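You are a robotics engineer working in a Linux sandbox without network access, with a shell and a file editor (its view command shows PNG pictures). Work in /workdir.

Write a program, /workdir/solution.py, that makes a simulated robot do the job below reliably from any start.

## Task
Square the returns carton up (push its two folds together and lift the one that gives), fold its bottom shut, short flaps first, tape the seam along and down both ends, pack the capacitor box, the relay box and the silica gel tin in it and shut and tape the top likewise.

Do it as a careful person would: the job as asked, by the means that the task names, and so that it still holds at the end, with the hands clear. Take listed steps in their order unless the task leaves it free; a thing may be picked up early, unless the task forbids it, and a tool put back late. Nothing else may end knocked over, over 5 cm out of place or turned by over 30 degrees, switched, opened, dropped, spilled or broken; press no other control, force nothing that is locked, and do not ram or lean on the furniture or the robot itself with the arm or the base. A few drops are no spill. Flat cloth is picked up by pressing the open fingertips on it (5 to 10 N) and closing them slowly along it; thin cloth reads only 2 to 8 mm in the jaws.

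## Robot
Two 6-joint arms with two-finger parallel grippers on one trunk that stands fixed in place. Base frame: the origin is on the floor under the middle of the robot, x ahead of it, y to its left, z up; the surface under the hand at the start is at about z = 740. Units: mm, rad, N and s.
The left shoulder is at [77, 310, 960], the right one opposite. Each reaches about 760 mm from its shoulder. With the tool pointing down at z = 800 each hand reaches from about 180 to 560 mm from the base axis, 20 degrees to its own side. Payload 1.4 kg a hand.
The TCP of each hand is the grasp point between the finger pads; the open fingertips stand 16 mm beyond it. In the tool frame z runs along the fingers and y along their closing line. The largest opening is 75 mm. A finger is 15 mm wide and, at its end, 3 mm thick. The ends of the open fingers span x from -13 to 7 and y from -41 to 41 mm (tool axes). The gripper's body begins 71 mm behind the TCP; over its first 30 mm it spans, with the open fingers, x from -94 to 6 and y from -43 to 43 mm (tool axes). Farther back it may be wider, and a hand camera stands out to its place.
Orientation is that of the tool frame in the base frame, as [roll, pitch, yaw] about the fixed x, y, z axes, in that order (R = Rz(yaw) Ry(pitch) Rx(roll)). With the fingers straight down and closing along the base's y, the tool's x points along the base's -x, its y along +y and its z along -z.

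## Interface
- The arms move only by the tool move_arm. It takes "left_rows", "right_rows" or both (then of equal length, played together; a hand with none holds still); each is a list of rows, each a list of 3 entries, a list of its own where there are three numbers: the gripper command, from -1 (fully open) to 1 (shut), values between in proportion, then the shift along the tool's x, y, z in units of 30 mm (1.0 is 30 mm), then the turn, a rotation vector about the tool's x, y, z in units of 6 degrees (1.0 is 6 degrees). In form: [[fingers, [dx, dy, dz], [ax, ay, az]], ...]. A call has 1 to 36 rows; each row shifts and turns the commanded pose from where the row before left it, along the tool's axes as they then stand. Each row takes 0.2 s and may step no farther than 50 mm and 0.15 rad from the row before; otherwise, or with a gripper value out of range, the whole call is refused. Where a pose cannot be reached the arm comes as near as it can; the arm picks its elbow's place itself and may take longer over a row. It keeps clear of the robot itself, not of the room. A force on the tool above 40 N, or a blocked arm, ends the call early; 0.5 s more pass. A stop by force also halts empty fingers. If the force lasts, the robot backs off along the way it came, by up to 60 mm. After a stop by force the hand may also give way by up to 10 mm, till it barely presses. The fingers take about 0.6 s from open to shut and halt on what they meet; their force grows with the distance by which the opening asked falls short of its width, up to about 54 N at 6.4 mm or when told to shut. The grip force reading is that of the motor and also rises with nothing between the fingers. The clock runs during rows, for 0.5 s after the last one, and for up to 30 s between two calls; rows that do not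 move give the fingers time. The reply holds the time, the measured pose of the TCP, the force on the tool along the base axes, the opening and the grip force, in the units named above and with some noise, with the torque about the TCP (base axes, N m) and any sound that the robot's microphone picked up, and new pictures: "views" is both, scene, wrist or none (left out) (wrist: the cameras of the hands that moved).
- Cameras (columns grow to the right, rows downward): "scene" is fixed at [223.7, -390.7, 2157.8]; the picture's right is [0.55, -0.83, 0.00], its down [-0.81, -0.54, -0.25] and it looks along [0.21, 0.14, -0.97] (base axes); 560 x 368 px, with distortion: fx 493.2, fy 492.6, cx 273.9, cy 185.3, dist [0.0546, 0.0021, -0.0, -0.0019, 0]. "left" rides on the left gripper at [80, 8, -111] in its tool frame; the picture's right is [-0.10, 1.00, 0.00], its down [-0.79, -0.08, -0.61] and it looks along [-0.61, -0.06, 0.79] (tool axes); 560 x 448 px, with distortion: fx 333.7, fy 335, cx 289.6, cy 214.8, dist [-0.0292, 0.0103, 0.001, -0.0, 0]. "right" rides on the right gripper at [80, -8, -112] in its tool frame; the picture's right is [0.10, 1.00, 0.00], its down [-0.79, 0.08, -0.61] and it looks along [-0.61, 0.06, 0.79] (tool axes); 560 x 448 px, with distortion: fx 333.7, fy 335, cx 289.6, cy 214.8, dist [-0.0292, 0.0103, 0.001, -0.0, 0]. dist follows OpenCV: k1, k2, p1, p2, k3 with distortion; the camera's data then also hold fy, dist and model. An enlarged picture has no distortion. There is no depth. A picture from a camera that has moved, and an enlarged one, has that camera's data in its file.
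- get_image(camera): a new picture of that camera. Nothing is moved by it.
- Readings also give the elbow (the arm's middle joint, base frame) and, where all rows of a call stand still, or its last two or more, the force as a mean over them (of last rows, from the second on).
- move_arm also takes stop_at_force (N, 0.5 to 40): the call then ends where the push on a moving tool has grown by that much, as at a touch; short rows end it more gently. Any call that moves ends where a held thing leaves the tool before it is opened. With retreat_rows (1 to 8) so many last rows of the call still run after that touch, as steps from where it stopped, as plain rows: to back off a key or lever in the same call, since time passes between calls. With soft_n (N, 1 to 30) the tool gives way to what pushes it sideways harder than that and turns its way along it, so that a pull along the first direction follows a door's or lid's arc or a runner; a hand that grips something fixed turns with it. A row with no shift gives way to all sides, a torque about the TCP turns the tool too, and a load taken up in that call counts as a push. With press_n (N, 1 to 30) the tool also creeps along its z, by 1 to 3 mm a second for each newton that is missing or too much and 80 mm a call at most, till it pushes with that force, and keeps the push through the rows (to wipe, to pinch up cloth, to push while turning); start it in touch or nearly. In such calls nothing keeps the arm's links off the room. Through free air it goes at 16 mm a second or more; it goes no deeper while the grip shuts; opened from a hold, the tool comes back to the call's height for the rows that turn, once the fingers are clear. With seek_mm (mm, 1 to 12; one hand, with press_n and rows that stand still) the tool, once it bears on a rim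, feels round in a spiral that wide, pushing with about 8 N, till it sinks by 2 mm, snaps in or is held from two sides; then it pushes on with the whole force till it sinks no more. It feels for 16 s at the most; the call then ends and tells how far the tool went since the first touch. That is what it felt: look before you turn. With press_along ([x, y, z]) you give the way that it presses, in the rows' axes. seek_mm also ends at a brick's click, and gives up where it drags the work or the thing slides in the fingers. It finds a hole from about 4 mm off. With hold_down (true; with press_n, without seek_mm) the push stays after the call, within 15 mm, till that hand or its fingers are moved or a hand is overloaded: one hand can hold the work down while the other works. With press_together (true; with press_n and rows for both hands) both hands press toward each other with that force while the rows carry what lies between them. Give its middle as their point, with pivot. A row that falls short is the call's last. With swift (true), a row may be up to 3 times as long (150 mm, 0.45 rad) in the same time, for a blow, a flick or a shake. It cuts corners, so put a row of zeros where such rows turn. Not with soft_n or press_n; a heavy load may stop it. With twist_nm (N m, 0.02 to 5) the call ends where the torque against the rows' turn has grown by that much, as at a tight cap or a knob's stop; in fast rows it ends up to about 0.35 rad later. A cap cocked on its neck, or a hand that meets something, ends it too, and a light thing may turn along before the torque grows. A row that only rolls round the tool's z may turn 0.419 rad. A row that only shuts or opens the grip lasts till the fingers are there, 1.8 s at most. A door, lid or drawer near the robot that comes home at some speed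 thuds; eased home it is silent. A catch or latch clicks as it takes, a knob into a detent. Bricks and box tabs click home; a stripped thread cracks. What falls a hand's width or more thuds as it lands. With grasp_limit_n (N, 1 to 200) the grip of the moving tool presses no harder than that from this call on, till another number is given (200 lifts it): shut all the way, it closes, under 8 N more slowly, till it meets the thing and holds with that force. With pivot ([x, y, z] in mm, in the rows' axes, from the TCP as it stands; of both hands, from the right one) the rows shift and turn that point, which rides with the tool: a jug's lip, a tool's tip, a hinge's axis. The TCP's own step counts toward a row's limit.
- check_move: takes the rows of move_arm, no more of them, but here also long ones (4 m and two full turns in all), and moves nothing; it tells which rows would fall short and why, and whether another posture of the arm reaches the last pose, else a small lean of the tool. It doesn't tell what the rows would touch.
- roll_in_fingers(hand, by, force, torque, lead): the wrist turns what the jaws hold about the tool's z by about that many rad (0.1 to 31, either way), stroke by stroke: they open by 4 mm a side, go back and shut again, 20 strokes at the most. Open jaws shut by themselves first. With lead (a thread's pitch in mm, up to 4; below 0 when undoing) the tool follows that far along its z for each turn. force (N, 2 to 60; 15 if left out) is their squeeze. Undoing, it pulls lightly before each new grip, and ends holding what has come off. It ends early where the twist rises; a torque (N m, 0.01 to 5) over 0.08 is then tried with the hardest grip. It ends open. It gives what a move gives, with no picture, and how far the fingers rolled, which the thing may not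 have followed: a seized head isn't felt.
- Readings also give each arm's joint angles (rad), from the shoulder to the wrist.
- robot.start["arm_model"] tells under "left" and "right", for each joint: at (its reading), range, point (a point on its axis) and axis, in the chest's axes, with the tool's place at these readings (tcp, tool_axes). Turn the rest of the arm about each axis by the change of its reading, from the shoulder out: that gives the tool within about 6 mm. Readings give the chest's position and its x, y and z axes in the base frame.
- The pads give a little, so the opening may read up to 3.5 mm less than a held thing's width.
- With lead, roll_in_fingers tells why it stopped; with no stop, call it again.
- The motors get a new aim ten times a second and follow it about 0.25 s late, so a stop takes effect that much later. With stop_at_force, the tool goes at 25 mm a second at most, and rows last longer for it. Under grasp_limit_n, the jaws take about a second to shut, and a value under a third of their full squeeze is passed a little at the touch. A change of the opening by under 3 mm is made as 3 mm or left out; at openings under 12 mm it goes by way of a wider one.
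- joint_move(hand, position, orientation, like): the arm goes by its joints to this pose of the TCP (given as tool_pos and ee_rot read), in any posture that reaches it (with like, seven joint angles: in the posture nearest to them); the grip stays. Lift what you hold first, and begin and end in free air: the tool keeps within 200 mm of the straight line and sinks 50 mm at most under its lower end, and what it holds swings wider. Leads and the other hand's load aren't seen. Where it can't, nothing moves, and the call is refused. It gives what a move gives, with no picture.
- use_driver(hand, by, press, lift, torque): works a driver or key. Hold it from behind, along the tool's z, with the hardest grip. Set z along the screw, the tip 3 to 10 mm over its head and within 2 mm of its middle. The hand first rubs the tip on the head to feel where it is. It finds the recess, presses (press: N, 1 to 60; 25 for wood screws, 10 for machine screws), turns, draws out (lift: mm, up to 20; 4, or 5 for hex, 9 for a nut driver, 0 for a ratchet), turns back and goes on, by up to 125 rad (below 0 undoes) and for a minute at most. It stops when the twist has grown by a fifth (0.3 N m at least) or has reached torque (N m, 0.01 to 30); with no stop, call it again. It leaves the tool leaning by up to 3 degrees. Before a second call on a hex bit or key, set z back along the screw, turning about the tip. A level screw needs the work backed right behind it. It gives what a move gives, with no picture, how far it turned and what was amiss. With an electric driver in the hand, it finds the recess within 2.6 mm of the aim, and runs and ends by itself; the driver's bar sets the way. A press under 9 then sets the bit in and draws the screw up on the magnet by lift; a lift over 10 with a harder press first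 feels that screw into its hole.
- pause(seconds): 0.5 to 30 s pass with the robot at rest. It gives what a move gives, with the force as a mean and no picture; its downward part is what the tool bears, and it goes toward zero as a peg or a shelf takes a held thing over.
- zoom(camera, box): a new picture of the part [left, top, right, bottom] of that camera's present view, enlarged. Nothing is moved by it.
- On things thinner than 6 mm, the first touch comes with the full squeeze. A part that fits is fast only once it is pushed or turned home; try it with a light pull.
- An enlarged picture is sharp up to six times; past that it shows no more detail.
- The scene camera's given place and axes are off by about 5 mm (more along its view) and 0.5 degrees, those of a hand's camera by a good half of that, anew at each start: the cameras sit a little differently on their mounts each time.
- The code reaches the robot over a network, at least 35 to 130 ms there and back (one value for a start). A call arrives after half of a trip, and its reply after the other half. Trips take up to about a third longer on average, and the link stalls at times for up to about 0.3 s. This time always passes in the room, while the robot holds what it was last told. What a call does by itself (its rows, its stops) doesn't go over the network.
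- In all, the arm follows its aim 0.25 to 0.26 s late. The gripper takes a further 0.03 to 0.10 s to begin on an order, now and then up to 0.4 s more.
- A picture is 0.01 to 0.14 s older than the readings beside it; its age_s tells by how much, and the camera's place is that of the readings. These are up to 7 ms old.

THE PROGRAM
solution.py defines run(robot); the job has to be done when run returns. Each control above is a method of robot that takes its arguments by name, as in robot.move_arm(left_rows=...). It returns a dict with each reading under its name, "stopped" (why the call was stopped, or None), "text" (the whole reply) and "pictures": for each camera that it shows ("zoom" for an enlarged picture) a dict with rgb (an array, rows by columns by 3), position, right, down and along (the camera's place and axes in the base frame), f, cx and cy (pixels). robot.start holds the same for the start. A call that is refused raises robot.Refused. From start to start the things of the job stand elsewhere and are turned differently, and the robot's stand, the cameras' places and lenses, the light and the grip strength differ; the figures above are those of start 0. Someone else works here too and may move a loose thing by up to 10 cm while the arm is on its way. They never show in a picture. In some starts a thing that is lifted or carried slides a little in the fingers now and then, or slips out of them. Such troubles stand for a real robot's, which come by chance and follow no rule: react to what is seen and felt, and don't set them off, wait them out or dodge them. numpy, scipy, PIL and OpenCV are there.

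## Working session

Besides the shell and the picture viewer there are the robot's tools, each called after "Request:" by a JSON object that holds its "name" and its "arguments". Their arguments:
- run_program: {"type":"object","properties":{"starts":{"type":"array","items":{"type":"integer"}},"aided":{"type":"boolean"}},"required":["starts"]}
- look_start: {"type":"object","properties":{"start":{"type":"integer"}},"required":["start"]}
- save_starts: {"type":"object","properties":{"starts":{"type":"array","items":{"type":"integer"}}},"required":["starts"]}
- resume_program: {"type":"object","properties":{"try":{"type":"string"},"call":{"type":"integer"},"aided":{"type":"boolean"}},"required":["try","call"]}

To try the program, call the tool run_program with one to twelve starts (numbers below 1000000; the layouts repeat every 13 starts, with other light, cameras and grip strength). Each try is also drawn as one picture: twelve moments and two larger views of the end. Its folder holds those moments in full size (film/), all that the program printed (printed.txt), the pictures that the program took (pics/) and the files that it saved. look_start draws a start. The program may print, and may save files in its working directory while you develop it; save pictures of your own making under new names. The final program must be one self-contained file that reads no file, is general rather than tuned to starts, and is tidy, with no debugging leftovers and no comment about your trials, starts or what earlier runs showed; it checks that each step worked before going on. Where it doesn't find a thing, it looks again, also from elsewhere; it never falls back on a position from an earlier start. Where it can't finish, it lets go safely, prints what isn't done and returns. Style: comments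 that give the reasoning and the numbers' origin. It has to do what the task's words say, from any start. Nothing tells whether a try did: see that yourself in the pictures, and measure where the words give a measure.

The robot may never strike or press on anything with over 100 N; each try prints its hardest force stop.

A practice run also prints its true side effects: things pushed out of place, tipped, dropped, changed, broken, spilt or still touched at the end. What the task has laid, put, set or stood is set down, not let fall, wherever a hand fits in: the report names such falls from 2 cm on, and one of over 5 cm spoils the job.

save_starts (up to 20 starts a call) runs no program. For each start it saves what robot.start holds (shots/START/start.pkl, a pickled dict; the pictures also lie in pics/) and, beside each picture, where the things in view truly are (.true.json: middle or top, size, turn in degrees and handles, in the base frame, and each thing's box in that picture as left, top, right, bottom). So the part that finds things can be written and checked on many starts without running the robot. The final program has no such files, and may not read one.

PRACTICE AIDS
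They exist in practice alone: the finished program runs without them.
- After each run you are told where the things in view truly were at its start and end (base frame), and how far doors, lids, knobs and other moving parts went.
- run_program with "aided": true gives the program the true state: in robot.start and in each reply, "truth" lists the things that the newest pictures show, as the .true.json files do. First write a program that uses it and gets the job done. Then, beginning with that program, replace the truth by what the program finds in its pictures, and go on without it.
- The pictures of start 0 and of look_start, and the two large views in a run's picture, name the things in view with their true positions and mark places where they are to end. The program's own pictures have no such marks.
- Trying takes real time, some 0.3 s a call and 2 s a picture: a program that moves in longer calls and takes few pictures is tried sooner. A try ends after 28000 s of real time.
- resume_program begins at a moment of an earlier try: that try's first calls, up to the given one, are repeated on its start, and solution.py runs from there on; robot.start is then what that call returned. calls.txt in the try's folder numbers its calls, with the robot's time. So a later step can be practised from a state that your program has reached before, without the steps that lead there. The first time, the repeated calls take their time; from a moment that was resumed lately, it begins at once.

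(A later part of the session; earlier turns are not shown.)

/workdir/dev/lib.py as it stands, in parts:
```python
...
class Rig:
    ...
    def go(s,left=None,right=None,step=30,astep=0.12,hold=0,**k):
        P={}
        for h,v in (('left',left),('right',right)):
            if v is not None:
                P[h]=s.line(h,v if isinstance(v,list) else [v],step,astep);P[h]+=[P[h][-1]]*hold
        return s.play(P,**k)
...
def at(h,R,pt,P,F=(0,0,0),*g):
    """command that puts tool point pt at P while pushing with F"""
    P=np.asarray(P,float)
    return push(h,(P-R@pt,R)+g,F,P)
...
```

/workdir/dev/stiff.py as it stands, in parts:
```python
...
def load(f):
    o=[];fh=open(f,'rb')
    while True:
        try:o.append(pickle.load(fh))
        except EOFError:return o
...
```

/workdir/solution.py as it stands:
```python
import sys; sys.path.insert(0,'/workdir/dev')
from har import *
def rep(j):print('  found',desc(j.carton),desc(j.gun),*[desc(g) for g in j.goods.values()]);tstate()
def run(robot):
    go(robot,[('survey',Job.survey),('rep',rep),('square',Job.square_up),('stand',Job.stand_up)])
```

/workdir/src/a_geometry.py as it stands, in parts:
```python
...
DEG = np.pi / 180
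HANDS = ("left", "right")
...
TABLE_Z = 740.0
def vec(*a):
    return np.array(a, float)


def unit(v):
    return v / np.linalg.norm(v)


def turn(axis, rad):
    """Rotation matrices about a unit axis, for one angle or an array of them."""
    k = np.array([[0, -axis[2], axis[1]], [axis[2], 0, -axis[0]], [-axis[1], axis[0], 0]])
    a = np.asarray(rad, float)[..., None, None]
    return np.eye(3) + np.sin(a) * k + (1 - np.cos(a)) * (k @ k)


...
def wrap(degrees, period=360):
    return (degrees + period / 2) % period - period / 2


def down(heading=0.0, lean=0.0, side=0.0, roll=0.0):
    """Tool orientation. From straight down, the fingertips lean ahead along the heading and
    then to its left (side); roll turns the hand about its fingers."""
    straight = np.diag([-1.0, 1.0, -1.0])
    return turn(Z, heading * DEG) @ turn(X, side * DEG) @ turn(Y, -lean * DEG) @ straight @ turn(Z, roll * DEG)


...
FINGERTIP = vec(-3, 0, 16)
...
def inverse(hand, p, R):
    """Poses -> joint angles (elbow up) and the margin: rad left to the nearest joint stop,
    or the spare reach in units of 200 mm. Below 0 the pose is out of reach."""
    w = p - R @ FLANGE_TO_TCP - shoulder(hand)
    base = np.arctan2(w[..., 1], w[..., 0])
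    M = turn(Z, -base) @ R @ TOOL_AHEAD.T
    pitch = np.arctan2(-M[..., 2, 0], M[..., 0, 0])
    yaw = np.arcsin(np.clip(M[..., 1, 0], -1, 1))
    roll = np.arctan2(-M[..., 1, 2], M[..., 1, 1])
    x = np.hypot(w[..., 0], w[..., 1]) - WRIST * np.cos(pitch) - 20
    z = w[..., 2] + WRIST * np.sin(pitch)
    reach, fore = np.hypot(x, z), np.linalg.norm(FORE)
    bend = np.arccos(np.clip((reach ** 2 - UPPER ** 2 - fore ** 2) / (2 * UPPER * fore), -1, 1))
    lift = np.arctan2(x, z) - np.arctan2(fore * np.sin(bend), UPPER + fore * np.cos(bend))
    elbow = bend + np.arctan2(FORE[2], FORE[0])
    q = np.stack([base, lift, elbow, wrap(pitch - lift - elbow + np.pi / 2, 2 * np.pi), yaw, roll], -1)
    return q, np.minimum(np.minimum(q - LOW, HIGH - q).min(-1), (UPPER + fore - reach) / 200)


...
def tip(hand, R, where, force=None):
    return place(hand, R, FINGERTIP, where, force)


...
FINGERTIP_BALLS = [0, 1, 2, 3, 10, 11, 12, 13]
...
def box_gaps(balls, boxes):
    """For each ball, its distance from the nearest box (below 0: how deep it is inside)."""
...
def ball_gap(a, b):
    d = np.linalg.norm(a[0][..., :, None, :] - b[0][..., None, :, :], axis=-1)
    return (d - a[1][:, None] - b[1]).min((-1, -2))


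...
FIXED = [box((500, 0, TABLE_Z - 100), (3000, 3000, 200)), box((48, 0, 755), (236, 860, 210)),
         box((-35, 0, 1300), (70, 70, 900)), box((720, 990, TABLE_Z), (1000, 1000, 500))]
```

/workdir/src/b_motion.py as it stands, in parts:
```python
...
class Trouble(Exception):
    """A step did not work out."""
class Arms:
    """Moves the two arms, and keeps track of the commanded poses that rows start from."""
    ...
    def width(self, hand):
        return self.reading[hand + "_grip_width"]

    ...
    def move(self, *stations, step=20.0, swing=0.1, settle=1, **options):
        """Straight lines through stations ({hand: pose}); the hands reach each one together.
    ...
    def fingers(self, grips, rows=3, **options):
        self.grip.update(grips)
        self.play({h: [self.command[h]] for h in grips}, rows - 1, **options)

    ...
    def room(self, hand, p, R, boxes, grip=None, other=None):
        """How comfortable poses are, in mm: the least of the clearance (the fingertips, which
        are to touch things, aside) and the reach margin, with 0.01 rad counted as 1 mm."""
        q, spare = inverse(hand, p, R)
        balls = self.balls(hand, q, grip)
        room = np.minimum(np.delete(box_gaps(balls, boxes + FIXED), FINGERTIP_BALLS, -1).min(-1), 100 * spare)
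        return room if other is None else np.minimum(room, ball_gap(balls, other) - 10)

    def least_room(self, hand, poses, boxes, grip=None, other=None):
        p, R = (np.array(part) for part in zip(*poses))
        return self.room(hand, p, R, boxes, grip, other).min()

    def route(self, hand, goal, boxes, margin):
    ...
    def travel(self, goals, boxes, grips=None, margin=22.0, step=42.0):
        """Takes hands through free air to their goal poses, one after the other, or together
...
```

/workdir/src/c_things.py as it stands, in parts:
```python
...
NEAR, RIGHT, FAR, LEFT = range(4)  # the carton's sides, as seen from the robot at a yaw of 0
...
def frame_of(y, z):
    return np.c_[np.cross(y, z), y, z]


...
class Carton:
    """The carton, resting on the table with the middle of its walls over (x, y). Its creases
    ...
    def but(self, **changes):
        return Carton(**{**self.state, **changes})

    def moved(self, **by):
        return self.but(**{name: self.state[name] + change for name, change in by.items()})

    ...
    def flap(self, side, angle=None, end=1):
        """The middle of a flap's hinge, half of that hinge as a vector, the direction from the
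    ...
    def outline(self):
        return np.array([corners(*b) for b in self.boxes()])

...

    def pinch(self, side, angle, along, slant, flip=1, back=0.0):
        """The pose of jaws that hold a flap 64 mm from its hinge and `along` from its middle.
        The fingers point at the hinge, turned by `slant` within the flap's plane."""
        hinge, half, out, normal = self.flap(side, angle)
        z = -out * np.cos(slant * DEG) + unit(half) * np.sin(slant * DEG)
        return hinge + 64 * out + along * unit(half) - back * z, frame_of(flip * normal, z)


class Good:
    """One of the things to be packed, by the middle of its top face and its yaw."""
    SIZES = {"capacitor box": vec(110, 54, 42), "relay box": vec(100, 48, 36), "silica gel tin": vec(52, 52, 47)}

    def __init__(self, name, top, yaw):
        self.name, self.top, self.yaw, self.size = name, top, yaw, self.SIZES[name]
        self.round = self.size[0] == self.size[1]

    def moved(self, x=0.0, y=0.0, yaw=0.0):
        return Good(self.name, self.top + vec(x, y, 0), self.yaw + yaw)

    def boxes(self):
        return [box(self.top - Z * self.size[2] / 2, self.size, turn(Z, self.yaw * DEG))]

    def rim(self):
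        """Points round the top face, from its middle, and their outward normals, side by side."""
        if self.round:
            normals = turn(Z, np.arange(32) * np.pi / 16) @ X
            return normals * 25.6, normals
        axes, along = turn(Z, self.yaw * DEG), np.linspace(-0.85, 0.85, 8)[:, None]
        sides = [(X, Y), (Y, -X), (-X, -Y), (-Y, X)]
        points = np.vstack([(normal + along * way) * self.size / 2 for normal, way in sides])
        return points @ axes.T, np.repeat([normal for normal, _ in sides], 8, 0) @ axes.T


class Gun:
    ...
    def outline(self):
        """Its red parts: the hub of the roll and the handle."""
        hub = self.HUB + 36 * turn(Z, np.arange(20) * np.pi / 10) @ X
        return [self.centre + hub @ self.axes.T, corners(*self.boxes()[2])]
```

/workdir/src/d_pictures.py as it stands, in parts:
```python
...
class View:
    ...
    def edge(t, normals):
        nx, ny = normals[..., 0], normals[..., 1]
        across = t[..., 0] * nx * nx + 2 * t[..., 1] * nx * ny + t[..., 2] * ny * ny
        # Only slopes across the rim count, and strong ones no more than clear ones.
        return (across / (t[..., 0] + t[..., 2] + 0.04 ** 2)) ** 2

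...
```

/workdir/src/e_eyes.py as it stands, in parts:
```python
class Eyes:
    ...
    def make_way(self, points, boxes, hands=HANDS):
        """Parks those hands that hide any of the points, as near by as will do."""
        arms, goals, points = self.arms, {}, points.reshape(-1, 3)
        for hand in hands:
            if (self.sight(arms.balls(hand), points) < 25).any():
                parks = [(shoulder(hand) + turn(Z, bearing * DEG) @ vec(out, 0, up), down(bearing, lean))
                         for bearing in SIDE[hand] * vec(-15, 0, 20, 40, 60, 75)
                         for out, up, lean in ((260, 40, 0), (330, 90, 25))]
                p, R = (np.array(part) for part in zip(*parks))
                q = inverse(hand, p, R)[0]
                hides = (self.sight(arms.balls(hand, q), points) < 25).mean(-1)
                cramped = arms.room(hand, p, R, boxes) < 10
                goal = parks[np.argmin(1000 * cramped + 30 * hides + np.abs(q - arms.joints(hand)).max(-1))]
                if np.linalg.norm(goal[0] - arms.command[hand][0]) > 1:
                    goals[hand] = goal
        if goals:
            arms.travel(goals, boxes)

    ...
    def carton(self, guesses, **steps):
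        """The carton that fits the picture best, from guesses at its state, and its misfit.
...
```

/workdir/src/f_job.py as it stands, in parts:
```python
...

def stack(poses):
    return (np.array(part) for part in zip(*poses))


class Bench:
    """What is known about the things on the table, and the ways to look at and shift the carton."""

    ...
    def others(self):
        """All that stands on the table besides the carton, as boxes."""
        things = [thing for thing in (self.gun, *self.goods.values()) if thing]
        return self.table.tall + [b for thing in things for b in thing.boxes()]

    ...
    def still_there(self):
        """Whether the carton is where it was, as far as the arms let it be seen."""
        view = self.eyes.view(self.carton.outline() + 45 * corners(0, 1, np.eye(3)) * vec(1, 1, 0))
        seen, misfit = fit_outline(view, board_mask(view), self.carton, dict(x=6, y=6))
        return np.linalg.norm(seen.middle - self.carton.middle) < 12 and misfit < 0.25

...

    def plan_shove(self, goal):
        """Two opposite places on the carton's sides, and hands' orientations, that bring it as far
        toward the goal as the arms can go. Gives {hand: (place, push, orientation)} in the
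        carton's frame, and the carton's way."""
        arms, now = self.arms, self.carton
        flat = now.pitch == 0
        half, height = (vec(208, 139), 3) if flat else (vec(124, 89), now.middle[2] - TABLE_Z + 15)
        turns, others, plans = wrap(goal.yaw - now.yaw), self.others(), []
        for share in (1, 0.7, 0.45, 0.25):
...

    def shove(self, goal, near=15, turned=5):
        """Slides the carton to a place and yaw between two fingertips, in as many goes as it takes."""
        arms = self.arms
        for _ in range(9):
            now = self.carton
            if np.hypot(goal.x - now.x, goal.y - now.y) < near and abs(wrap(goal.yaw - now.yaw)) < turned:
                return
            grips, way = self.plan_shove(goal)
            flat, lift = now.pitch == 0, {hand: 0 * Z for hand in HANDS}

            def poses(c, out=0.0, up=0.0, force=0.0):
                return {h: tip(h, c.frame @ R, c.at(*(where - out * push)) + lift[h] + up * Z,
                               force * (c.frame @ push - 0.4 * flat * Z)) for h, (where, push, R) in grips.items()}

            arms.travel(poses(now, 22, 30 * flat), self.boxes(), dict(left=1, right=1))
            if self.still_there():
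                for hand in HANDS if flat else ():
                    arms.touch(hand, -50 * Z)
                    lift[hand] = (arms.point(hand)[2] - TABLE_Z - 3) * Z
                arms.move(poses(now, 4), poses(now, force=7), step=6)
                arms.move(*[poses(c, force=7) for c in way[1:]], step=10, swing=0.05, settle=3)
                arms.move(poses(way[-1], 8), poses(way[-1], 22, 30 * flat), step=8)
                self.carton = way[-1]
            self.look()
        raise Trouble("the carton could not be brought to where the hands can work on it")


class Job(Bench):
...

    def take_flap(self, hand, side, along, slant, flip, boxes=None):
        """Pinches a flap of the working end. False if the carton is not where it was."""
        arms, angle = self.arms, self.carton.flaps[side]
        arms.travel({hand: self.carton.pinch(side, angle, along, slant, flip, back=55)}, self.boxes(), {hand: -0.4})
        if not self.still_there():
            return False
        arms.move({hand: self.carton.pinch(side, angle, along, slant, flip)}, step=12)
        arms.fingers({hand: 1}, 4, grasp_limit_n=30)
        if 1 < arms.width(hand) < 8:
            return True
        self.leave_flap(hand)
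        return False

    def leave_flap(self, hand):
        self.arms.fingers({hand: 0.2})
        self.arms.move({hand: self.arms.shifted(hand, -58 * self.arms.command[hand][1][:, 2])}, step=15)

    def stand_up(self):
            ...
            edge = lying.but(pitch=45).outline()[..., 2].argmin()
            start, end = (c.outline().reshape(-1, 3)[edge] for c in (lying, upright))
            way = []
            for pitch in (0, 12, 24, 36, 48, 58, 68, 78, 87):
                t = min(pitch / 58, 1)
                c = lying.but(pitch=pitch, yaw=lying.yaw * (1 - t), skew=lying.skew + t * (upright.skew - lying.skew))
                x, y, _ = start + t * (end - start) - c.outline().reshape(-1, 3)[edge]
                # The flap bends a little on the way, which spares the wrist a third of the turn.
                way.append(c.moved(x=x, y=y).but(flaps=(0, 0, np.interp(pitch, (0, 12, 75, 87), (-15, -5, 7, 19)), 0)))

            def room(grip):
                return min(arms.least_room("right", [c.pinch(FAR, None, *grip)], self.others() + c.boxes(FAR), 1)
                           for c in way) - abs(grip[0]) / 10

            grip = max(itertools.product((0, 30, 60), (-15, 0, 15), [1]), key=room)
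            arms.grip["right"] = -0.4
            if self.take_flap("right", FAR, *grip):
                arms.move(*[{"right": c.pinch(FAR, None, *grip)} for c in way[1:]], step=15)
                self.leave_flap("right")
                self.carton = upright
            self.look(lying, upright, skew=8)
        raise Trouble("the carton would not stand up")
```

```bash
cd /workdir; python3 - <<'E'
s=open('src/b_motion.py').read()
a=s.index("        q, spare = inverse(hand, p, R)\n        balls");b=s.index("    def least_room")
s=s[:a]+'''        q, spare = inverse(hand, p, R)
        room, within = 100 * spare, spare > 0
        if within.any():
            balls = self.balls(hand, q[within], grip)
            gaps = np.delete(box_gaps(balls, boxes + FIXED), FINGERTIP_BALLS, -1).min(-1)
            room[within] = np.minimum(room[within], gaps if other is None else np.minimum(gaps, ball_gap(balls, other) - 10))
        return room

'''+s[b:]
s=s.replace('''        p, R = (np.array(part) for part in zip(*poses))
        return self.room(hand, p, R, boxes, grip, other).min()''','''        return self.room(hand, *stack(poses), boxes, grip, other).min()''')
open('src/b_motion.py','w').write(s)
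s=open('src/e_eyes.py').read()
s=s.replace("p, R = (np.array(part) for part in zip(*parks))","p, R = stack(parks)")
open('src/e_eyes.py','w').write(s)
s=open('src/a_geometry.py').read()
s=s.replace('''def down(heading''','''def stack(poses):
    """Poses (position, orientation) as one array of positions and one of orientations."""
    return [np.array(part) for part in zip(*poses)]


def down(heading''')
open('src/a_geometry.py','w').write(s)
s=open('src/f_job.py').read()
s=s.replace('''def stack(poses):
    return (np.array(part) for part in zip(*poses))


''','')
a=s.index("    def plan_shove");b=s.index("    def shove")
s=s[:a]+'''    def shove_grips(self, way):
        """Two opposite places on the carton's sides, and orientations of the hands, that take it
        as far along a way as the arms can go. Gives {hand: (place, push, orientation)} in the
        carton's frame, and that part of the way."""
        arms, flat = self.arms, way[0].pitch == 0
        half, height = (vec(208, 139), 3) if flat else (vec(124, 89), way[0].middle[2] - TABLE_Z + 15)
        obstacles, plans = [self.others() + c.boxes() for c in way], []
        for axis, along in itertools.product((0, 1), (0, -0.4, 0.4, -0.75, 0.75)):
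            best = {}
            for hand, sign in itertools.product(HANDS, (-1, 1)):
                push = sign * np.eye(3)[axis]
                where = -push * half[axis] + along * half[1 - axis] * np.eye(3)[1 - axis] + height * Z
                # The fingers slant in toward a wall, so that only their tips touch it.
                R = np.array([turn(np.cross(push, Z), slant * DEG) @ turn(push, lean * DEG) @ down(heading)
                              for slant in ((-8, 12, 35) if flat else (22, 38, 55))
                              for lean in (-25, 0, 25) for heading in range(0, 360, 45)])
                room, score = np.full(len(R), 12.0), np.zeros(len(R))
                for done, (c, boxes) in enumerate(zip(way, obstacles)):
                    on = room > 3
                    tool = c.frame @ R[on]
                    room[on] = np.minimum(room[on], arms.room(hand, c.at(*where) + 6 * Z - tool @ FINGERTIP, tool, boxes, 1))
                    score = np.where(room > 3, done + 1 + room / 20, score)
                # A finger's flat side bears on the carton better than its edge.
                pick = np.argmax(score - 0.15 * np.abs(R[:, :, 0] @ push) * (score > 0))
                best[hand, sign] = score[pick], (where, push, R[pick])
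            for sign in (-1, 1):
                (a, left), (b, right) = best["left", sign], best["right", -sign]
                grips, part = dict(left=left, right=right), way[:int(min(a, b))]
                if part and ball_gap(*(arms.balls(h, inverse(h, *stack(tip(h, c.frame @ R, c.at(*where)) for c in part))[0], 1)
                                       for h, (where, _, R) in grips.items())).min() > 25:
                    plans.append((min(a, b) - 0.2 * abs(along), grips, part))
        return max(plans, key=lambda plan: plan[0], default=(0, None, []))[1:]

    def plan_shove(self, goal):
        """Goes straight for the goal; where that gets nowhere, only slides or only turns."""
        now = self.carton
        for slide, spin in ((1, 1), (1, 0), (0, 1)):
            x, y, yaw = slide * (goal.x - now.x), slide * (goal.y - now.y), spin * wrap(goal.yaw - now.yaw)
            length = np.hypot(x, y) + 4 * abs(yaw)
            grips, way = self.shove_grips([now.moved(x=t * x, y=t * y, yaw=t * yaw)
                                           for t in np.linspace(0, 1, 2 + int(length / 35))])
            if len(way) > 1 and length > 12:
                return grips, way
        raise Trouble("the hands cannot get at the carton to shift it")

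'''+s[b:]
open('src/f_job.py','w').write(s)
E
time python3 dev/mock.py 22 | tail -8; grep -E 'shove C|==|FAIL|DONE' /tmp/mock/out.txt | cut -c1-200 | head
```

```text
WARN reach left 0.0 [-31.2  83.7  13.8  65.6 -22.1 114.4]   after   shove:132 t=34 | l
WARN reach left 0.0 [-31.3  79.5  17.7  67.7 -24.3 108.2]   after   shove:133 t=36 | l
mock end     raise Trouble("a pose is o
== survey call=0 t=0
== rep call=14 t=14
== square call=14 t=14
  shove C(450,-160,y0,p0,s2) -> C(478,-205,y28,p0,s2) [(array([-83., 139.,   3.]), array([ 0.4, -0.2, -0.9])), (array([ -83., -139.,    3.]), array([ 0. ,  0.2, -1. ]))]
  shove C(450,-160,y0,p0,s2) -> C(450,-160,y-0,p0,s2) [(array([-208.,  -56.,    3.]), array([-0.1,  0. , -1. ])), (array([208., -56.,   3.]), array([ 0.1,  0. , -1. ]))]
== stand call=40 t=103
FAILED stand Trouble("a pose is out of the right arm's reach")
real	0m17.658s
user	0m15.504s
sys	0m2.342s
```

```bash
cd /workdir; sed -i 's|(UPPER + fore - reach) / 200)|(UPPER + fore - 8 - reach) / 200)|' src/a_geometry.py; cat > /tmp/t.py <<'E'
import sys;sys.path.insert(0,'/workdir/dev')
from dbg import *
class R0: start=pickle.load(open('/workdir/shots/6/start.pkl','rb'))
arms=Arms(R0)
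for x in (450,470,490,510):
  for y in (-90,-130,-170,-210):
    flat=Carton(x,y,0,0,2);lying=Carton(x,y+43,0,0,60);upright=lying.but(pitch=90,x=450,y=-160,skew=70)
    edge = lying.but(pitch=45).outline()[..., 2].argmin()
    start, end = (c.outline().reshape(-1, 3)[edge] for c in (lying, upright))
    way=[]
    for pitch in (0, 12, 24, 36, 48, 58, 68, 78, 87):
        t = min(pitch / 58, 1)
        c = lying.but(pitch=pitch, skew=lying.skew + t * (upright.skew - lying.skew))
        a,b, _ = start + t * (end - start) - c.outline().reshape(-1, 3)[edge]
        way.append(c.moved(x=a, y=b).but(flaps=(0, 0, np.interp(pitch, (0, 12, 75, 87), (-15, -5, 7, 19)), 0)))
    def room(g):return [arms.least_room('right',[lying.pinch(FAR,0,*g,back=45),lying.pinch(FAR,0,*g)],lying.boxes(FAR),-.4)]+[arms.least_room("right", [c.pinch(FAR, None, *g)],c.boxes(FAR), 1) for c in way]+[arms.least_room('right',[way[-1].pinch(FAR,None,*g,back=45)],way[-1].boxes(FAR),.2)]
    g=max(itertools.product((-60,-30,0, 30, 60,90), (-45,-30,-15, 0, 15,30,45), [1,-1]), key=lambda g:min(room(g)))
    pl=inverse('left',*tip('left',down(0,5,-33),flat.at(-228,0,1)))[1];pr=inverse('right',*tip('right',down(0,10,-12),flat.at(225,0,1)))[1]
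    print(x,y,g,np.round(room(g)).astype(int),round(pl*100),round(pr*100))
E
python3 /tmp/t.py
```

```text
450 -90 (90, 0, 1) [-3 14  5  4  4  4  4  4  5  6  7] 62 70
450 -130 (90, 0, 1) [-16  14   5   4   4   4   4   4   5   6   7] 60 71
450 -170 (60, -15, 1) [-20  14   9   9   8   8   8   8   7   6  -8] 56 69
450 -210 (90, -15, 1) [-24   9  -4  -5  -5  -5  -5  -5  -5  -1 -24] 50 66
470 -90 (30, -15, 1) [-2 15 11 11 10 10  9  9  8  5  7] 51 60
470 -130 (60, -15, 1) [-5 14  9  9  8  8  8  8  7  6 -8] 50 61
470 -170 (60, -15, 1) [-18  14   9   9   8   8   8   8   7   6  -8] 46 60
470 -210 (90, -15, 1) [-22   9  -4  -5  -5  -5  -5  -5  -5  -1 -24] 41 57
490 -90 (30, -15, 1) [-2 15 11 11 10 10  9  9  8  5  7] 41 50
490 -130 (60, -15, 1) [-3 14  9  9  8  8  8  8  7  6 -8] 40 51
490 -170 (60, -15, 1) [-15  14   9   9   8   8   8   8   7   6  -8] 36 50
490 -210 (90, -15, 1) [-19   9  -4  -5  -5  -5  -5  -5  -5  -1 -24] 31 47
510 -90 (30, -15, 1) [-1 15 11 11 10 10  9  9  8  5  7] 31 40
510 -130 (60, -15, 1) [ 0 14  9  9  8  8  8  8  7  6 -8] 30 41
510 -170 (60, -15, 1) [-12  14   9   9   8   8   8   8   7   6  -8] 26 40
510 -210 (-60, -45, 1) [-19  20  20  12   9   9  10  11   5   8 -19] 21 37
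```

```bash
cd /workdir; python3 - <<'E'
s=open('src/c_things.py').read()
a=s.index("    def pinch(");b=s.index("class Good")
s=s[:a]+'''    def pinch(self, side, along, slant, flip=1, back=0.0, askew=0.0):
        """The pose of jaws that hold a flap 64 mm from its hinge and `along` from its middle.
        The fingers point at the hinge, turned by `slant` within the flap's plane and by `askew`
        out of it; `back` draws them off the flap."""
        hinge, half, out, _ = self.flap(side)
        aim, normal = self.flap(side, self.flaps[side] + askew)[2:]
        z = -aim * np.cos(slant * DEG) + unit(half) * np.sin(slant * DEG)
        return hinge + 64 * out + along * unit(half) - back * z, frame_of(flip * normal, z)

    def bent(self, side, angle):
        return self.but(flaps=tuple(angle if i == side else a for i, a in enumerate(self.flaps)))


'''+s[b:]
open('src/c_things.py','w').write(s)
s=open('/tmp/t.py').read()
s=s.replace("lying.pinch(FAR,0,*g,back=45),lying.pinch(FAR,0,*g)","lying.pinch(FAR,*g,back=48,askew=-15),lying.pinch(FAR,*g,askew=-15)").replace("FAR, None,","FAR,").replace("FAR,None,","FAR,")
s=s.replace("for x in (450,470,490,510)","for x in (450,480,510)")
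open('/tmp/t.py','w').write(s)
E
python3 /tmp/t.py
```

```text
450 -90 (-30, 0, 1) [32 35 34 52 72 72 68 56 42 37 30] 62 70
450 -130 (0, 0, 1) [28 31 33 48 49 49 49 48 37 32 25] 60 71
450 -170 (-30, -15, 1) [25 27 34 49 49 50 49 44 34 29 21] 56 69
450 -210 (60, 0, 1) [19 24 25 25 25 25 25 25 25 21 14] 50 66
480 -90 (-30, 0, 1) [33 40 37 54 72 72 68 56 42 37 30] 46 55
480 -130 (-60, -15, 1) [31 36 36 55 54 54 54 49 40 34 26] 45 56
480 -170 (-30, -15, 1) [31 33 36 49 49 50 49 44 34 29 21] 41 55
480 -210 (60, 0, 1) [21 29 25 25 25 25 25 25 25 21 14] 36 52
510 -90 (30, 15, 1) [34 49 42 56 58 58 58 58 42 37 32] 31 40
510 -130 (60, 15, 1) [31 42 38 37 37 38 37 37 37 33 28] 30 41
510 -170 (-60, -15, 1) [23 31 31 51 54 54 54 49 40 34 26] 26 40
510 -210 (-30, -15, 1) [19 28 30 49 49 50 49 44 34 29 21] 21 37
```

```bash
cd /workdir; python3 - <<'E'
s=open('src/f_job.py').read()
a=s.index("    def take_flap");b=s.index("    def leave_flap")
s=s[:a]+'''    def take_flap(self, hand, side, grip, askew=0.0):
        """Pinches a flap of the working end. False if the flap is not where it was."""
        arms = self.arms
        arms.travel({hand: self.carton.pinch(side, *grip, back=52, askew=askew)}, self.boxes(), {hand: -0.5})
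        if not self.still_there():
            return False
        arms.move({hand: self.carton.pinch(side, *grip, askew=askew)}, step=12)
        arms.fingers({hand: 1}, 4, grasp_limit_n=30)
        if 1 < arms.width(hand) < 8:
            return True
        self.leave_flap(hand)
        return False

'''+s[b:]
a=s.index("            def room(grip):");b=s.index("                self.leave_flap(\"right\")")
s=s[:a]+'''            def room(grip):
                stages = [(c, 0) for c in way] + [(way[0], 52), (way[-1], 52)]
                return min(30, *(arms.least_room("right", [c.pinch(FAR, *grip, back=back)], self.others() + c.boxes(FAR), 1)
                                 for c, back in stages)) - abs(grip[0]) / 6 - abs(grip[1]) / 5

            grip = max(itertools.product((-30, 0, 30, 60), (-15, 0, 15), [1]), key=room)
            if self.take_flap("right", FAR, grip, askew=-15):
                arms.move(*[{"right": c.pinch(FAR, *grip)} for c in way[1:]], step=15)
'''+s[b:]
s=s.replace("c.moved(x=x, y=y).but(flaps=(0, 0, np.interp(pitch, (0, 12, 75, 87), (-15, -5, 7, 19)), 0)))","c.moved(x=x, y=y).bent(FAR, np.interp(pitch, (0, 12, 75, 87), (-15, -5, 7, 19))))")
open('src/f_job.py','w').write(s)
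E
for s in 22 20 17; do python3 dev/mock.py $s | tail -4; grep -E 'shove C|FAIL|DONE' /tmp/mock/out.txt | cut -c1-200 | head; done
```

```text
mock end   look t=120 C(450,-200,y0,p90
  shove C(450,-160,y0,p0,s2) -> C(478,-205,y28,p0,s2) [(array([-156.,  139.,    3.]), array([ 0.4,  0.1, -0.9])), (array([-156., -139.,    3.]), array([-0.4, -0.1, -0.9]))]
  shove C(450,-160,y0,p0,s2) -> C(450,-160,y-0,p0,s2) [(array([-208.,  -56.,    3.]), array([-0.1,  0. , -1. ])), (array([208., -56.,   3.]), array([ 0.1,  0. , -1. ]))]
DONE t=120
mock end     raise Trouble("there is no
FAILED survey Trouble('there is no flat carton in sight')
mock end   look t=104 C(430,-250,y0,p90
  shove C(450,-160,y0,p0,s2) -> C(450,-160,y0,p0,s2) [(array([-208.,    0.,    3.]), array([ 0.2,  0.4, -0.9])), (array([208.,   0.,   3.]), array([ 0.1,  0. , -1. ]))]
DONE t=104
```

Request:
{"name": "run_program", "arguments": {"starts": [6,22,20,17]}}

```text
start 6: the program ran to its end; ended at 367 s after 118 calls; force stops 0; side effects: none; picture: runs/052_start6/film.png
truly, at the start (base frame, mm): returns carton middle [491.0, -7.0, 742.0], turned -85.0 degrees; capacitor box middle [599.0, 328.0, 769.0], turned -21.0 degrees; returns carton inside top [446.0, -11.0, 828.0], turned -85.0 degrees; relay box middle [494.0, 263.0, 766.0], turned -79.0 degrees; silica gel tin middle [611.0, 190.0, 769.0], turned -178.0 degrees; returns carton front bottom flap middle [397.0, -15.0, 742.0], turned to 0.0 degrees (shut 90.0, open 0.0); returns carton left bottom flap middle [398.0, 21.0, 749.0], turned to 0.0 degrees (shut 90.0, open 0.0); returns carton back bottom flap middle [412.0, -184.0, 752.0], turned to 0.0 degrees (shut 90.0, open 0.0); returns carton left wall middle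 [488.0, 28.0, 749.0], turned to 2.0 degrees (shut 90.0, open 0.0); returns carton back wall middle [505.0, -176.0, 752.0], turned to 178.0 degrees (shut 90.0, open 0.0); returns carton left top flap middle [578.0, 36.0, 749.0], turned to 0.0 degrees (shut 90.0, open 0.0); returns carton front top flap middle [584.0, 1.0, 742.0], turned to 0.0 degrees (shut 90.0, open 0.0); returns board middle [492.0, 263.0, 744.0], turned -79.0 degrees; returns carton back top flap middle [599.0, -168.0, 752.0], turned to 0.0 degrees (shut 90.0, open 0.0)
truly, at the end (base frame, mm): returns carton middle [432.0, -64.0, 742.0], turned -85.0 degrees; capacitor box middle [599.0, 328.0, 769.0], turned -21.0 degrees; returns carton inside top [387.0, -67.0, 828.0], turned -85.0 degrees; relay box middle [494.0, 263.0, 766.0], turned -79.0 degrees; silica gel tin middle [611.0, 190.0, 769.0], turned -178.0 degrees; returns carton left wall middle [429.0, -29.0, 749.0], turned to 2.0 degrees (shut 90.0, open 0.0); returns carton left top flap middle [519.0, -21.0, 748.0], turned to 0.3 degrees (shut 90.0, open 0.0); returns carton left bottom flap middle [339.0, -36.0, 748.0], turned to 0.2 degrees (shut 90.0, open 0.0); returns board middle [492.0, 263.0, 744.0], turned -79.0 degrees; returns carton front top flap middle [525.0, -56.0, 742.0], turned to 0.0 degrees (shut 90.0, open 0.0); returns carton front bottom flap middle [338.0, -71.0, 742.0], turned to 0.1 degrees (shut 90.0, open 0.0); returns carton back bottom flap middle [352.0, -240.0, 751.0], turned to 0.4 degrees (shut 90.0, open 0.0); returns carton back wall middle [446.0, -233.0, 752.0], turned to 178.0 degrees (shut 90.0, open 0.0); returns carton back top flap middle [539.0, -225.0, 751.0], turned to 0.4 degrees (shut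 90.0, open 0.0); red tape gun middle [496.0, -468.0, 769.0], turned -12.0 degrees
truly, parts that move: returns carton front bottom flap turns from 90 (shut) to 0 (open) degrees: 0 at the start, 0 to 0.2 on the way, 0.1 at the end; returns carton left bottom flap turns from 90 (shut) to 0 (open) degrees: 0 at the start, 0 to 0.2 on the way, 0.2 at the end; returns carton back bottom flap turns from 90 (shut) to 0 (open) degrees: 0 at the start, 0 to 0.4 on the way, 0.4 at the end; returns carton left wall turns from 90 (shut) to 0 (open) degrees: 2 at the start, 2 to 2 on the way, 2 at the end; returns carton back wall turns from 90 (shut) to 0 (open) degrees: 178 at the start, 178 to 178 on the way, 178 at the end; returns carton left top flap turns from 90 (shut) to 0 (open) degrees: 0 at the start, 0 to 0.3 on the way, 0.3 at the end; returns carton front top flap turns from 90 (shut) to 0 (open) degrees: 0 at the start, 0 to 0.1 on the way, 0 at the end; returns carton back top flap turns from 90 (shut) to 0 (open) degrees: 0 at the start, 0 to 0.4 on the way, 0.4 at the end

start 22: the program ran to its end; ended at 210 s after 62 calls; force stops 0; side effects: none; picture: runs/052_start22/film.png
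truly, at the start (base frame, mm): returns carton middle [453.0, -290.0, 742.0], turned -6.0 degrees; capacitor box middle [602.0, 11.0, 768.0], turned -33.0 degrees; returns carton inside top [448.0, -335.0, 828.0], turned -6.0 degrees; relay box middle [466.0, 74.0, 766.0], turned -95.0 degrees; silica gel tin middle [348.0, 63.0, 771.0], turned 110.0 degrees; returns carton left wall middle [418.0, -287.0, 749.0], turned to 2.0 degrees (shut 90.0, open 0.0); returns carton left bottom flap middle [409.0, -376.0, 749.0], turned to 0.0 degrees (shut 90.0, open 0.0); returns carton left top flap middle [427.0, -197.0, 749.0], turned to 0.0 degrees (shut 90.0, open 0.0); returns carton front bottom flap middle [444.0, -384.0, 742.0], turned to 0.0 degrees (shut 90.0, open 0.0); returns carton front top flap middle [462.0, -197.0, 742.0], turned to 0.0 degrees (shut 90.0, open 0.0); returns carton back wall middle [622.0, -307.0, 752.0], turned to 178.0 degrees (shut 90.0, open 0.0); returns carton back bottom flap middle [613.0, -400.0, 752.0], turned to 0.0 degrees (shut 90.0, open 0.0); returns carton back top flap middle [631.0, -214.0, 752.0], turned to 0.0 degrees (shut 90.0, open 0.0); returns board middle [464.0, 74.0, 744.0], turned -95.0 degrees
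truly, at the end (base frame, mm): returns carton middle [431.0, -151.0, 876.0], turned -88.0 degrees; capacitor box middle [602.0, 11.0, 768.0], turned -33.0 degrees; returns carton inside top [517.0, -149.0, 921.0], turned -88.0 degrees; relay box middle [467.0, 75.0, 766.0], turned -94.0 degrees; silica gel tin middle [348.0, 63.0, 771.0], turned 110.0 degrees; returns board middle [464.0, 74.0, 744.0], turned -95.0 degrees; returns carton left top flap middle [504.0, -72.0, 787.0], turned to -1.3 degrees (shut 90.0, open 0.0); returns carton left wall middle [504.0, -73.0, 876.0], turned to 58.0 degrees (shut 90.0, open 0.0); returns carton front top flap middle [431.0, -151.0, 783.0], turned to 0.9 degrees (shut 90.0, open 0.0); returns carton left bottom flap middle [504.0, -73.0, 966.0], turned to 0.2 degrees (shut 90.0, open 0.0); returns carton right bottom flap middle [508.0, -317.0, 966.0], turned to -1.3 degrees (shut 90.0, open 0.0); returns carton front bottom flap middle [431.0, -151.0, 970.0], turned to 0.4 degrees (shut 90.0, open 0.0); returns carton right wall middle [508.0, -316.0, 876.0], turned to 58.0 degrees (shut 90.0, open 0.0); returns carton back top flap middle [581.0, -237.0, 783.0], turned to 0.5 degrees (shut 90.0, open 0.0); returns carton back wall middle [581.0, -237.0, 876.0], turned to 122.0 degrees (shut 90.0, open 0.0); returns carton right top flap middle [508.0, -316.0, 787.0], turned to -0.0 degrees (shut 90.0, open 0.0)
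truly, parts that move: returns carton left wall turns from 90 (shut) to 0 (open) degrees: 2 at the start, 2 to 109.2 on the way, 58 at the end; returns carton left bottom flap turns from 90 (shut) to 0 (open) degrees: 0 at the start, 0 to 0.4 on the way, 0.2 at the end; returns carton left top flap turns from 90 (shut) to 0 (open) degrees: 0 at the start, -2.7 to 1.4 on the way, -1.3 at the end; returns carton front bottom flap turns from 90 (shut) to 0 (open) degrees: 0 at the start, 0 to 0.4 on the way, 0.4 at the end; returns carton front top flap turns from 90 (shut) to 0 (open) degrees: 0 at the start, 0 to 9.8 on the way, 0.9 at the end; returns carton back wall turns from 90 (shut) to 0 (open) degrees: 178 at the start, 70.8 to 178 on the way, 122 at the end; returns carton back bottom flap turns from 90 (shut) to 0 (open) degrees: 0 at the start, -6.7 to 19.5 on the way, 5.9 at the end; returns carton back top flap turns from 90 (shut) to 0 (open) degrees: 0 at the start, -1.5 to 0.5 on the way, 0.5 at the end

start 20: the program ran to its end; ended at 139 s after 49 calls; force stops 0; side effects: none; picture: runs/052_start20/film.png
truly, at the start (base frame, mm): returns carton middle [315.0, -110.0, 742.0], turned -92.0 degrees; capacitor box middle [507.0, 168.0, 769.0], turned -67.0 degrees; returns carton inside top [271.0, -108.0, 828.0], turned -92.0 degrees; relay box middle [387.0, 141.0, 766.0], turned -81.0 degrees; silica gel tin middle [274.0, 119.0, 771.0], turned 143.0 degrees; returns board middle [385.0, 141.0, 744.0], turned -81.0 degrees; returns carton left wall middle [317.0, -74.0, 749.0], turned to 2.0 degrees (shut 90.0, open 0.0); returns carton left bottom flap middle [227.0, -71.0, 749.0], turned to 0.0 degrees (shut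 90.0, open 0.0); returns carton front bottom flap middle [222.0, -106.0, 742.0], turned to 0.0 degrees (shut 90.0, open 0.0); returns carton left top flap middle [406.0, -78.0, 749.0], turned to 0.0 degrees (shut 90.0, open 0.0); returns carton front top flap middle [409.0, -113.0, 742.0], turned to 0.0 degrees (shut 90.0, open 0.0); returns carton back wall middle [309.0, -279.0, 752.0], turned to 178.0 degrees (shut 90.0, open 0.0); returns carton back bottom flap middle [215.0, -276.0, 752.0], turned to 0.0 degrees (shut 90.0, open 0.0); returns carton back top flap middle [403.0, -283.0, 752.0], turned to 0.0 degrees (shut 90.0, open 0.0)
truly, at the end (base frame, mm): returns carton middle [355.0, -122.0, 876.0], turned -88.0 degrees; capacitor box middle [507.0, 168.0, 769.0], turned -67.0 degrees; returns carton inside top [442.0, -120.0, 921.0], turned -88.0 degrees; relay box middle [387.0, 142.0, 766.0], turned -81.0 degrees; silica gel tin middle [274.0, 119.0, 771.0], turned 143.0 degrees; returns board middle [385.0, 141.0, 744.0], turned -81.0 degrees; returns carton left top flap middle [432.0, -36.0, 787.0], turned to -1.3 degrees (shut 90.0, open 0.0); returns carton left wall middle [431.0, -37.0, 876.0], turned to 63.0 degrees (shut 90.0, open 0.0); returns carton right bottom flap middle [436.0, -281.0, 966.0], turned to -1.2 degrees (shut 90.0, open 0.0); returns carton front top flap middle [357.0, -122.0, 783.0], turned to 1.7 degrees (shut 90.0, open 0.0); returns carton right wall middle [437.0, -280.0, 876.0], turned to 63.0 degrees (shut 90.0, open 0.0); returns carton left bottom flap middle [431.0, -37.0, 966.0], turned to -0.0 degrees (shut 90.0, open 0.0); returns carton front bottom flap middle [355.0, -122.0, 970.0], turned to 0.1 degrees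 (shut 90.0, open 0.0); returns carton right top flap middle [436.0, -280.0, 787.0], turned to -0.0 degrees (shut 90.0, open 0.0); returns carton back top flap middle [513.0, -195.0, 783.0], turned to -0.1 degrees (shut 90.0, open 0.0); returns carton back bottom flap middle [511.0, -195.0, 970.0], turned to 2.1 degrees (shut 90.0, open 0.0)
truly, parts that move: returns carton left wall turns from 90 (shut) to 0 (open) degrees: 2 at the start, 2 to 112.6 on the way, 63 at the end; returns carton left bottom flap turns from 90 (shut) to 0 (open) degrees: 0 at the start, 0 to 0 on the way, -0 at the end; returns carton front bottom flap turns from 90 (shut) to 0 (open) degrees: 0 at the start, 0 to 0.1 on the way, 0.1 at the end; returns carton left top flap turns from 90 (shut) to 0 (open) degrees: 0 at the start, -1.9 to 4.8 on the way, -1.3 at the end; returns carton front top flap turns from 90 (shut) to 0 (open) degrees: 0 at the start, 0 to 9.5 on the way, 1.7 at the end; returns carton back wall turns from 90 (shut) to 0 (open) degrees: 178 at the start, 67.4 to 178 on the way, 117 at the end; returns carton back bottom flap turns from 90 (shut) to 0 (open) degrees: 0 at the start, -9 to 15.2 on the way, 2.1 at the end; returns carton back top flap turns from 90 (shut) to 0 (open) degrees: 0 at the start, -0.1 to 0 on the way, -0.1 at the end

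start 17: the program ran to its end; ended at 69 s after 29 calls; force stops 1, the hardest at 40 N; side effects: w returns board was pushed out of place; picture: runs/052_start17/film.png
truly, at the start (base frame, mm): returns carton middle [429.0, -274.0, 742.0], turned -98.0 degrees; capacitor box middle [499.0, -38.0, 769.0], turned -115.0 degrees; returns carton inside top [385.0, -268.0, 828.0], turned -98.0 degrees; relay box middle [448.0, 64.0, 766.0], turned -110.0 degrees; silica gel tin middle [293.0, 137.0, 763.0], turned 147.0 degrees; returns carton left bottom flap middle [345.0, -227.0, 749.0], turned to 0.0 degrees (shut 90.0, open 0.0); returns carton front bottom flap middle [336.0, -261.0, 742.0], turned to 0.0 degrees (shut 90.0, open 0.0); returns carton left wall middle [434.0, -239.0, 749.0], turned to 2.0 degrees (shut 90.0, open 0.0); returns carton back bottom flap middle [312.0, -429.0, 752.0], turned to 0.0 degrees (shut 90.0, open 0.0); returns carton back wall middle [405.0, -442.0, 752.0], turned to 178.0 degrees (shut 90.0, open 0.0); returns carton left top flap middle [523.0, -252.0, 749.0], turned to 0.0 degrees (shut 90.0, open 0.0); returns carton front top flap middle [522.0, -288.0, 742.0], turned to 0.0 degrees (shut 90.0, open 0.0); returns carton back top flap middle [498.0, -456.0, 752.0], turned to 0.0 degrees (shut 90.0, open 0.0); returns board middle [446.0, 65.0, 744.0], turned -110.0 degrees
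truly, at the end (base frame, mm): returns carton middle [484.0, -79.0, 742.0], turned -93.0 degrees; capacitor box middle [522.0, 36.0, 770.0], turned -105.0 degrees; returns carton inside top [440.0, -76.0, 828.0], turned -93.0 degrees; relay box middle [448.0, 132.0, 766.0], turned -98.0 degrees; silica gel tin middle [290.0, 139.0, 763.0], turned 150.0 degrees; returns board middle [446.0, 133.0, 744.0], turned -98.0 degrees; returns carton right wall middle [472.0, -284.0, 745.0], turned to 2.0 degrees (shut 90.0, open 0.0); returns carton left wall middle [486.0, -44.0, 749.0], turned to 2.0 degrees (shut 90.0, open 0.0); returns carton right bottom flap middle [382.0, -278.0, 745.0], turned to -0.1 degrees (shut 90.0, open 0.0); returns carton left bottom flap middle [396.0, -38.0, 748.0], turned to 0.3 degrees (shut 90.0, open 0.0); returns carton back wall middle [474.0, -248.0, 752.0], turned to 178.0 degrees (shut 90.0, open 0.0); returns carton left top flap middle [576.0, -49.0, 749.0], turned to -0.0 degrees (shut 90.0, open 0.0); returns carton back bottom flap middle [380.0, -243.0, 751.0], turned to 0.4 degrees (shut 90.0, open 0.0); returns carton front bottom flap middle [390.0, -73.0, 742.0], turned to 0.0 degrees (shut 90.0, open 0.0); returns carton back top flap middle [568.0, -254.0, 752.0], turned to 0.0 degrees (shut 90.0, open 0.0); returns carton front top flap middle [578.0, -84.0, 742.0], turned to 0.0 degrees (shut 90.0, open 0.0)
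truly, parts that move: returns carton left bottom flap turns from 90 (shut) to 0 (open) degrees: 0 at the start, 0 to 0.3 on the way, 0.3 at the end; returns carton front bottom flap turns from 90 (shut) to 0 (open) degrees: 0 at the start, 0 to 0 on the way, 0 at the end; returns carton left wall turns from 90 (shut) to 0 (open) degrees: 2 at the start, 2 to 2 on the way, 2 at the end; returns carton back bottom flap turns from 90 (shut) to 0 (open) degrees: 0 at the start, 0 to 0.4 on the way, 0.4 at the end; returns carton back wall turns from 90 (shut) to 0 (open) degrees: 178 at the start, 178 to 178 on the way, 178 at the end; returns carton left top flap turns from 90 (shut) to 0 (open) degrees: 0 at the start, 0 to 0 on the way, -0 at the end; returns carton front top flap turns from 90 (shut) to 0 (open) degrees: 0 at the start, 0 to 0 on the way, 0 at the end; returns carton back top flap turns from 90 (shut) to 0 (open) degrees: 0 at the start, 0 to 0 on the way, 0 at the end
```

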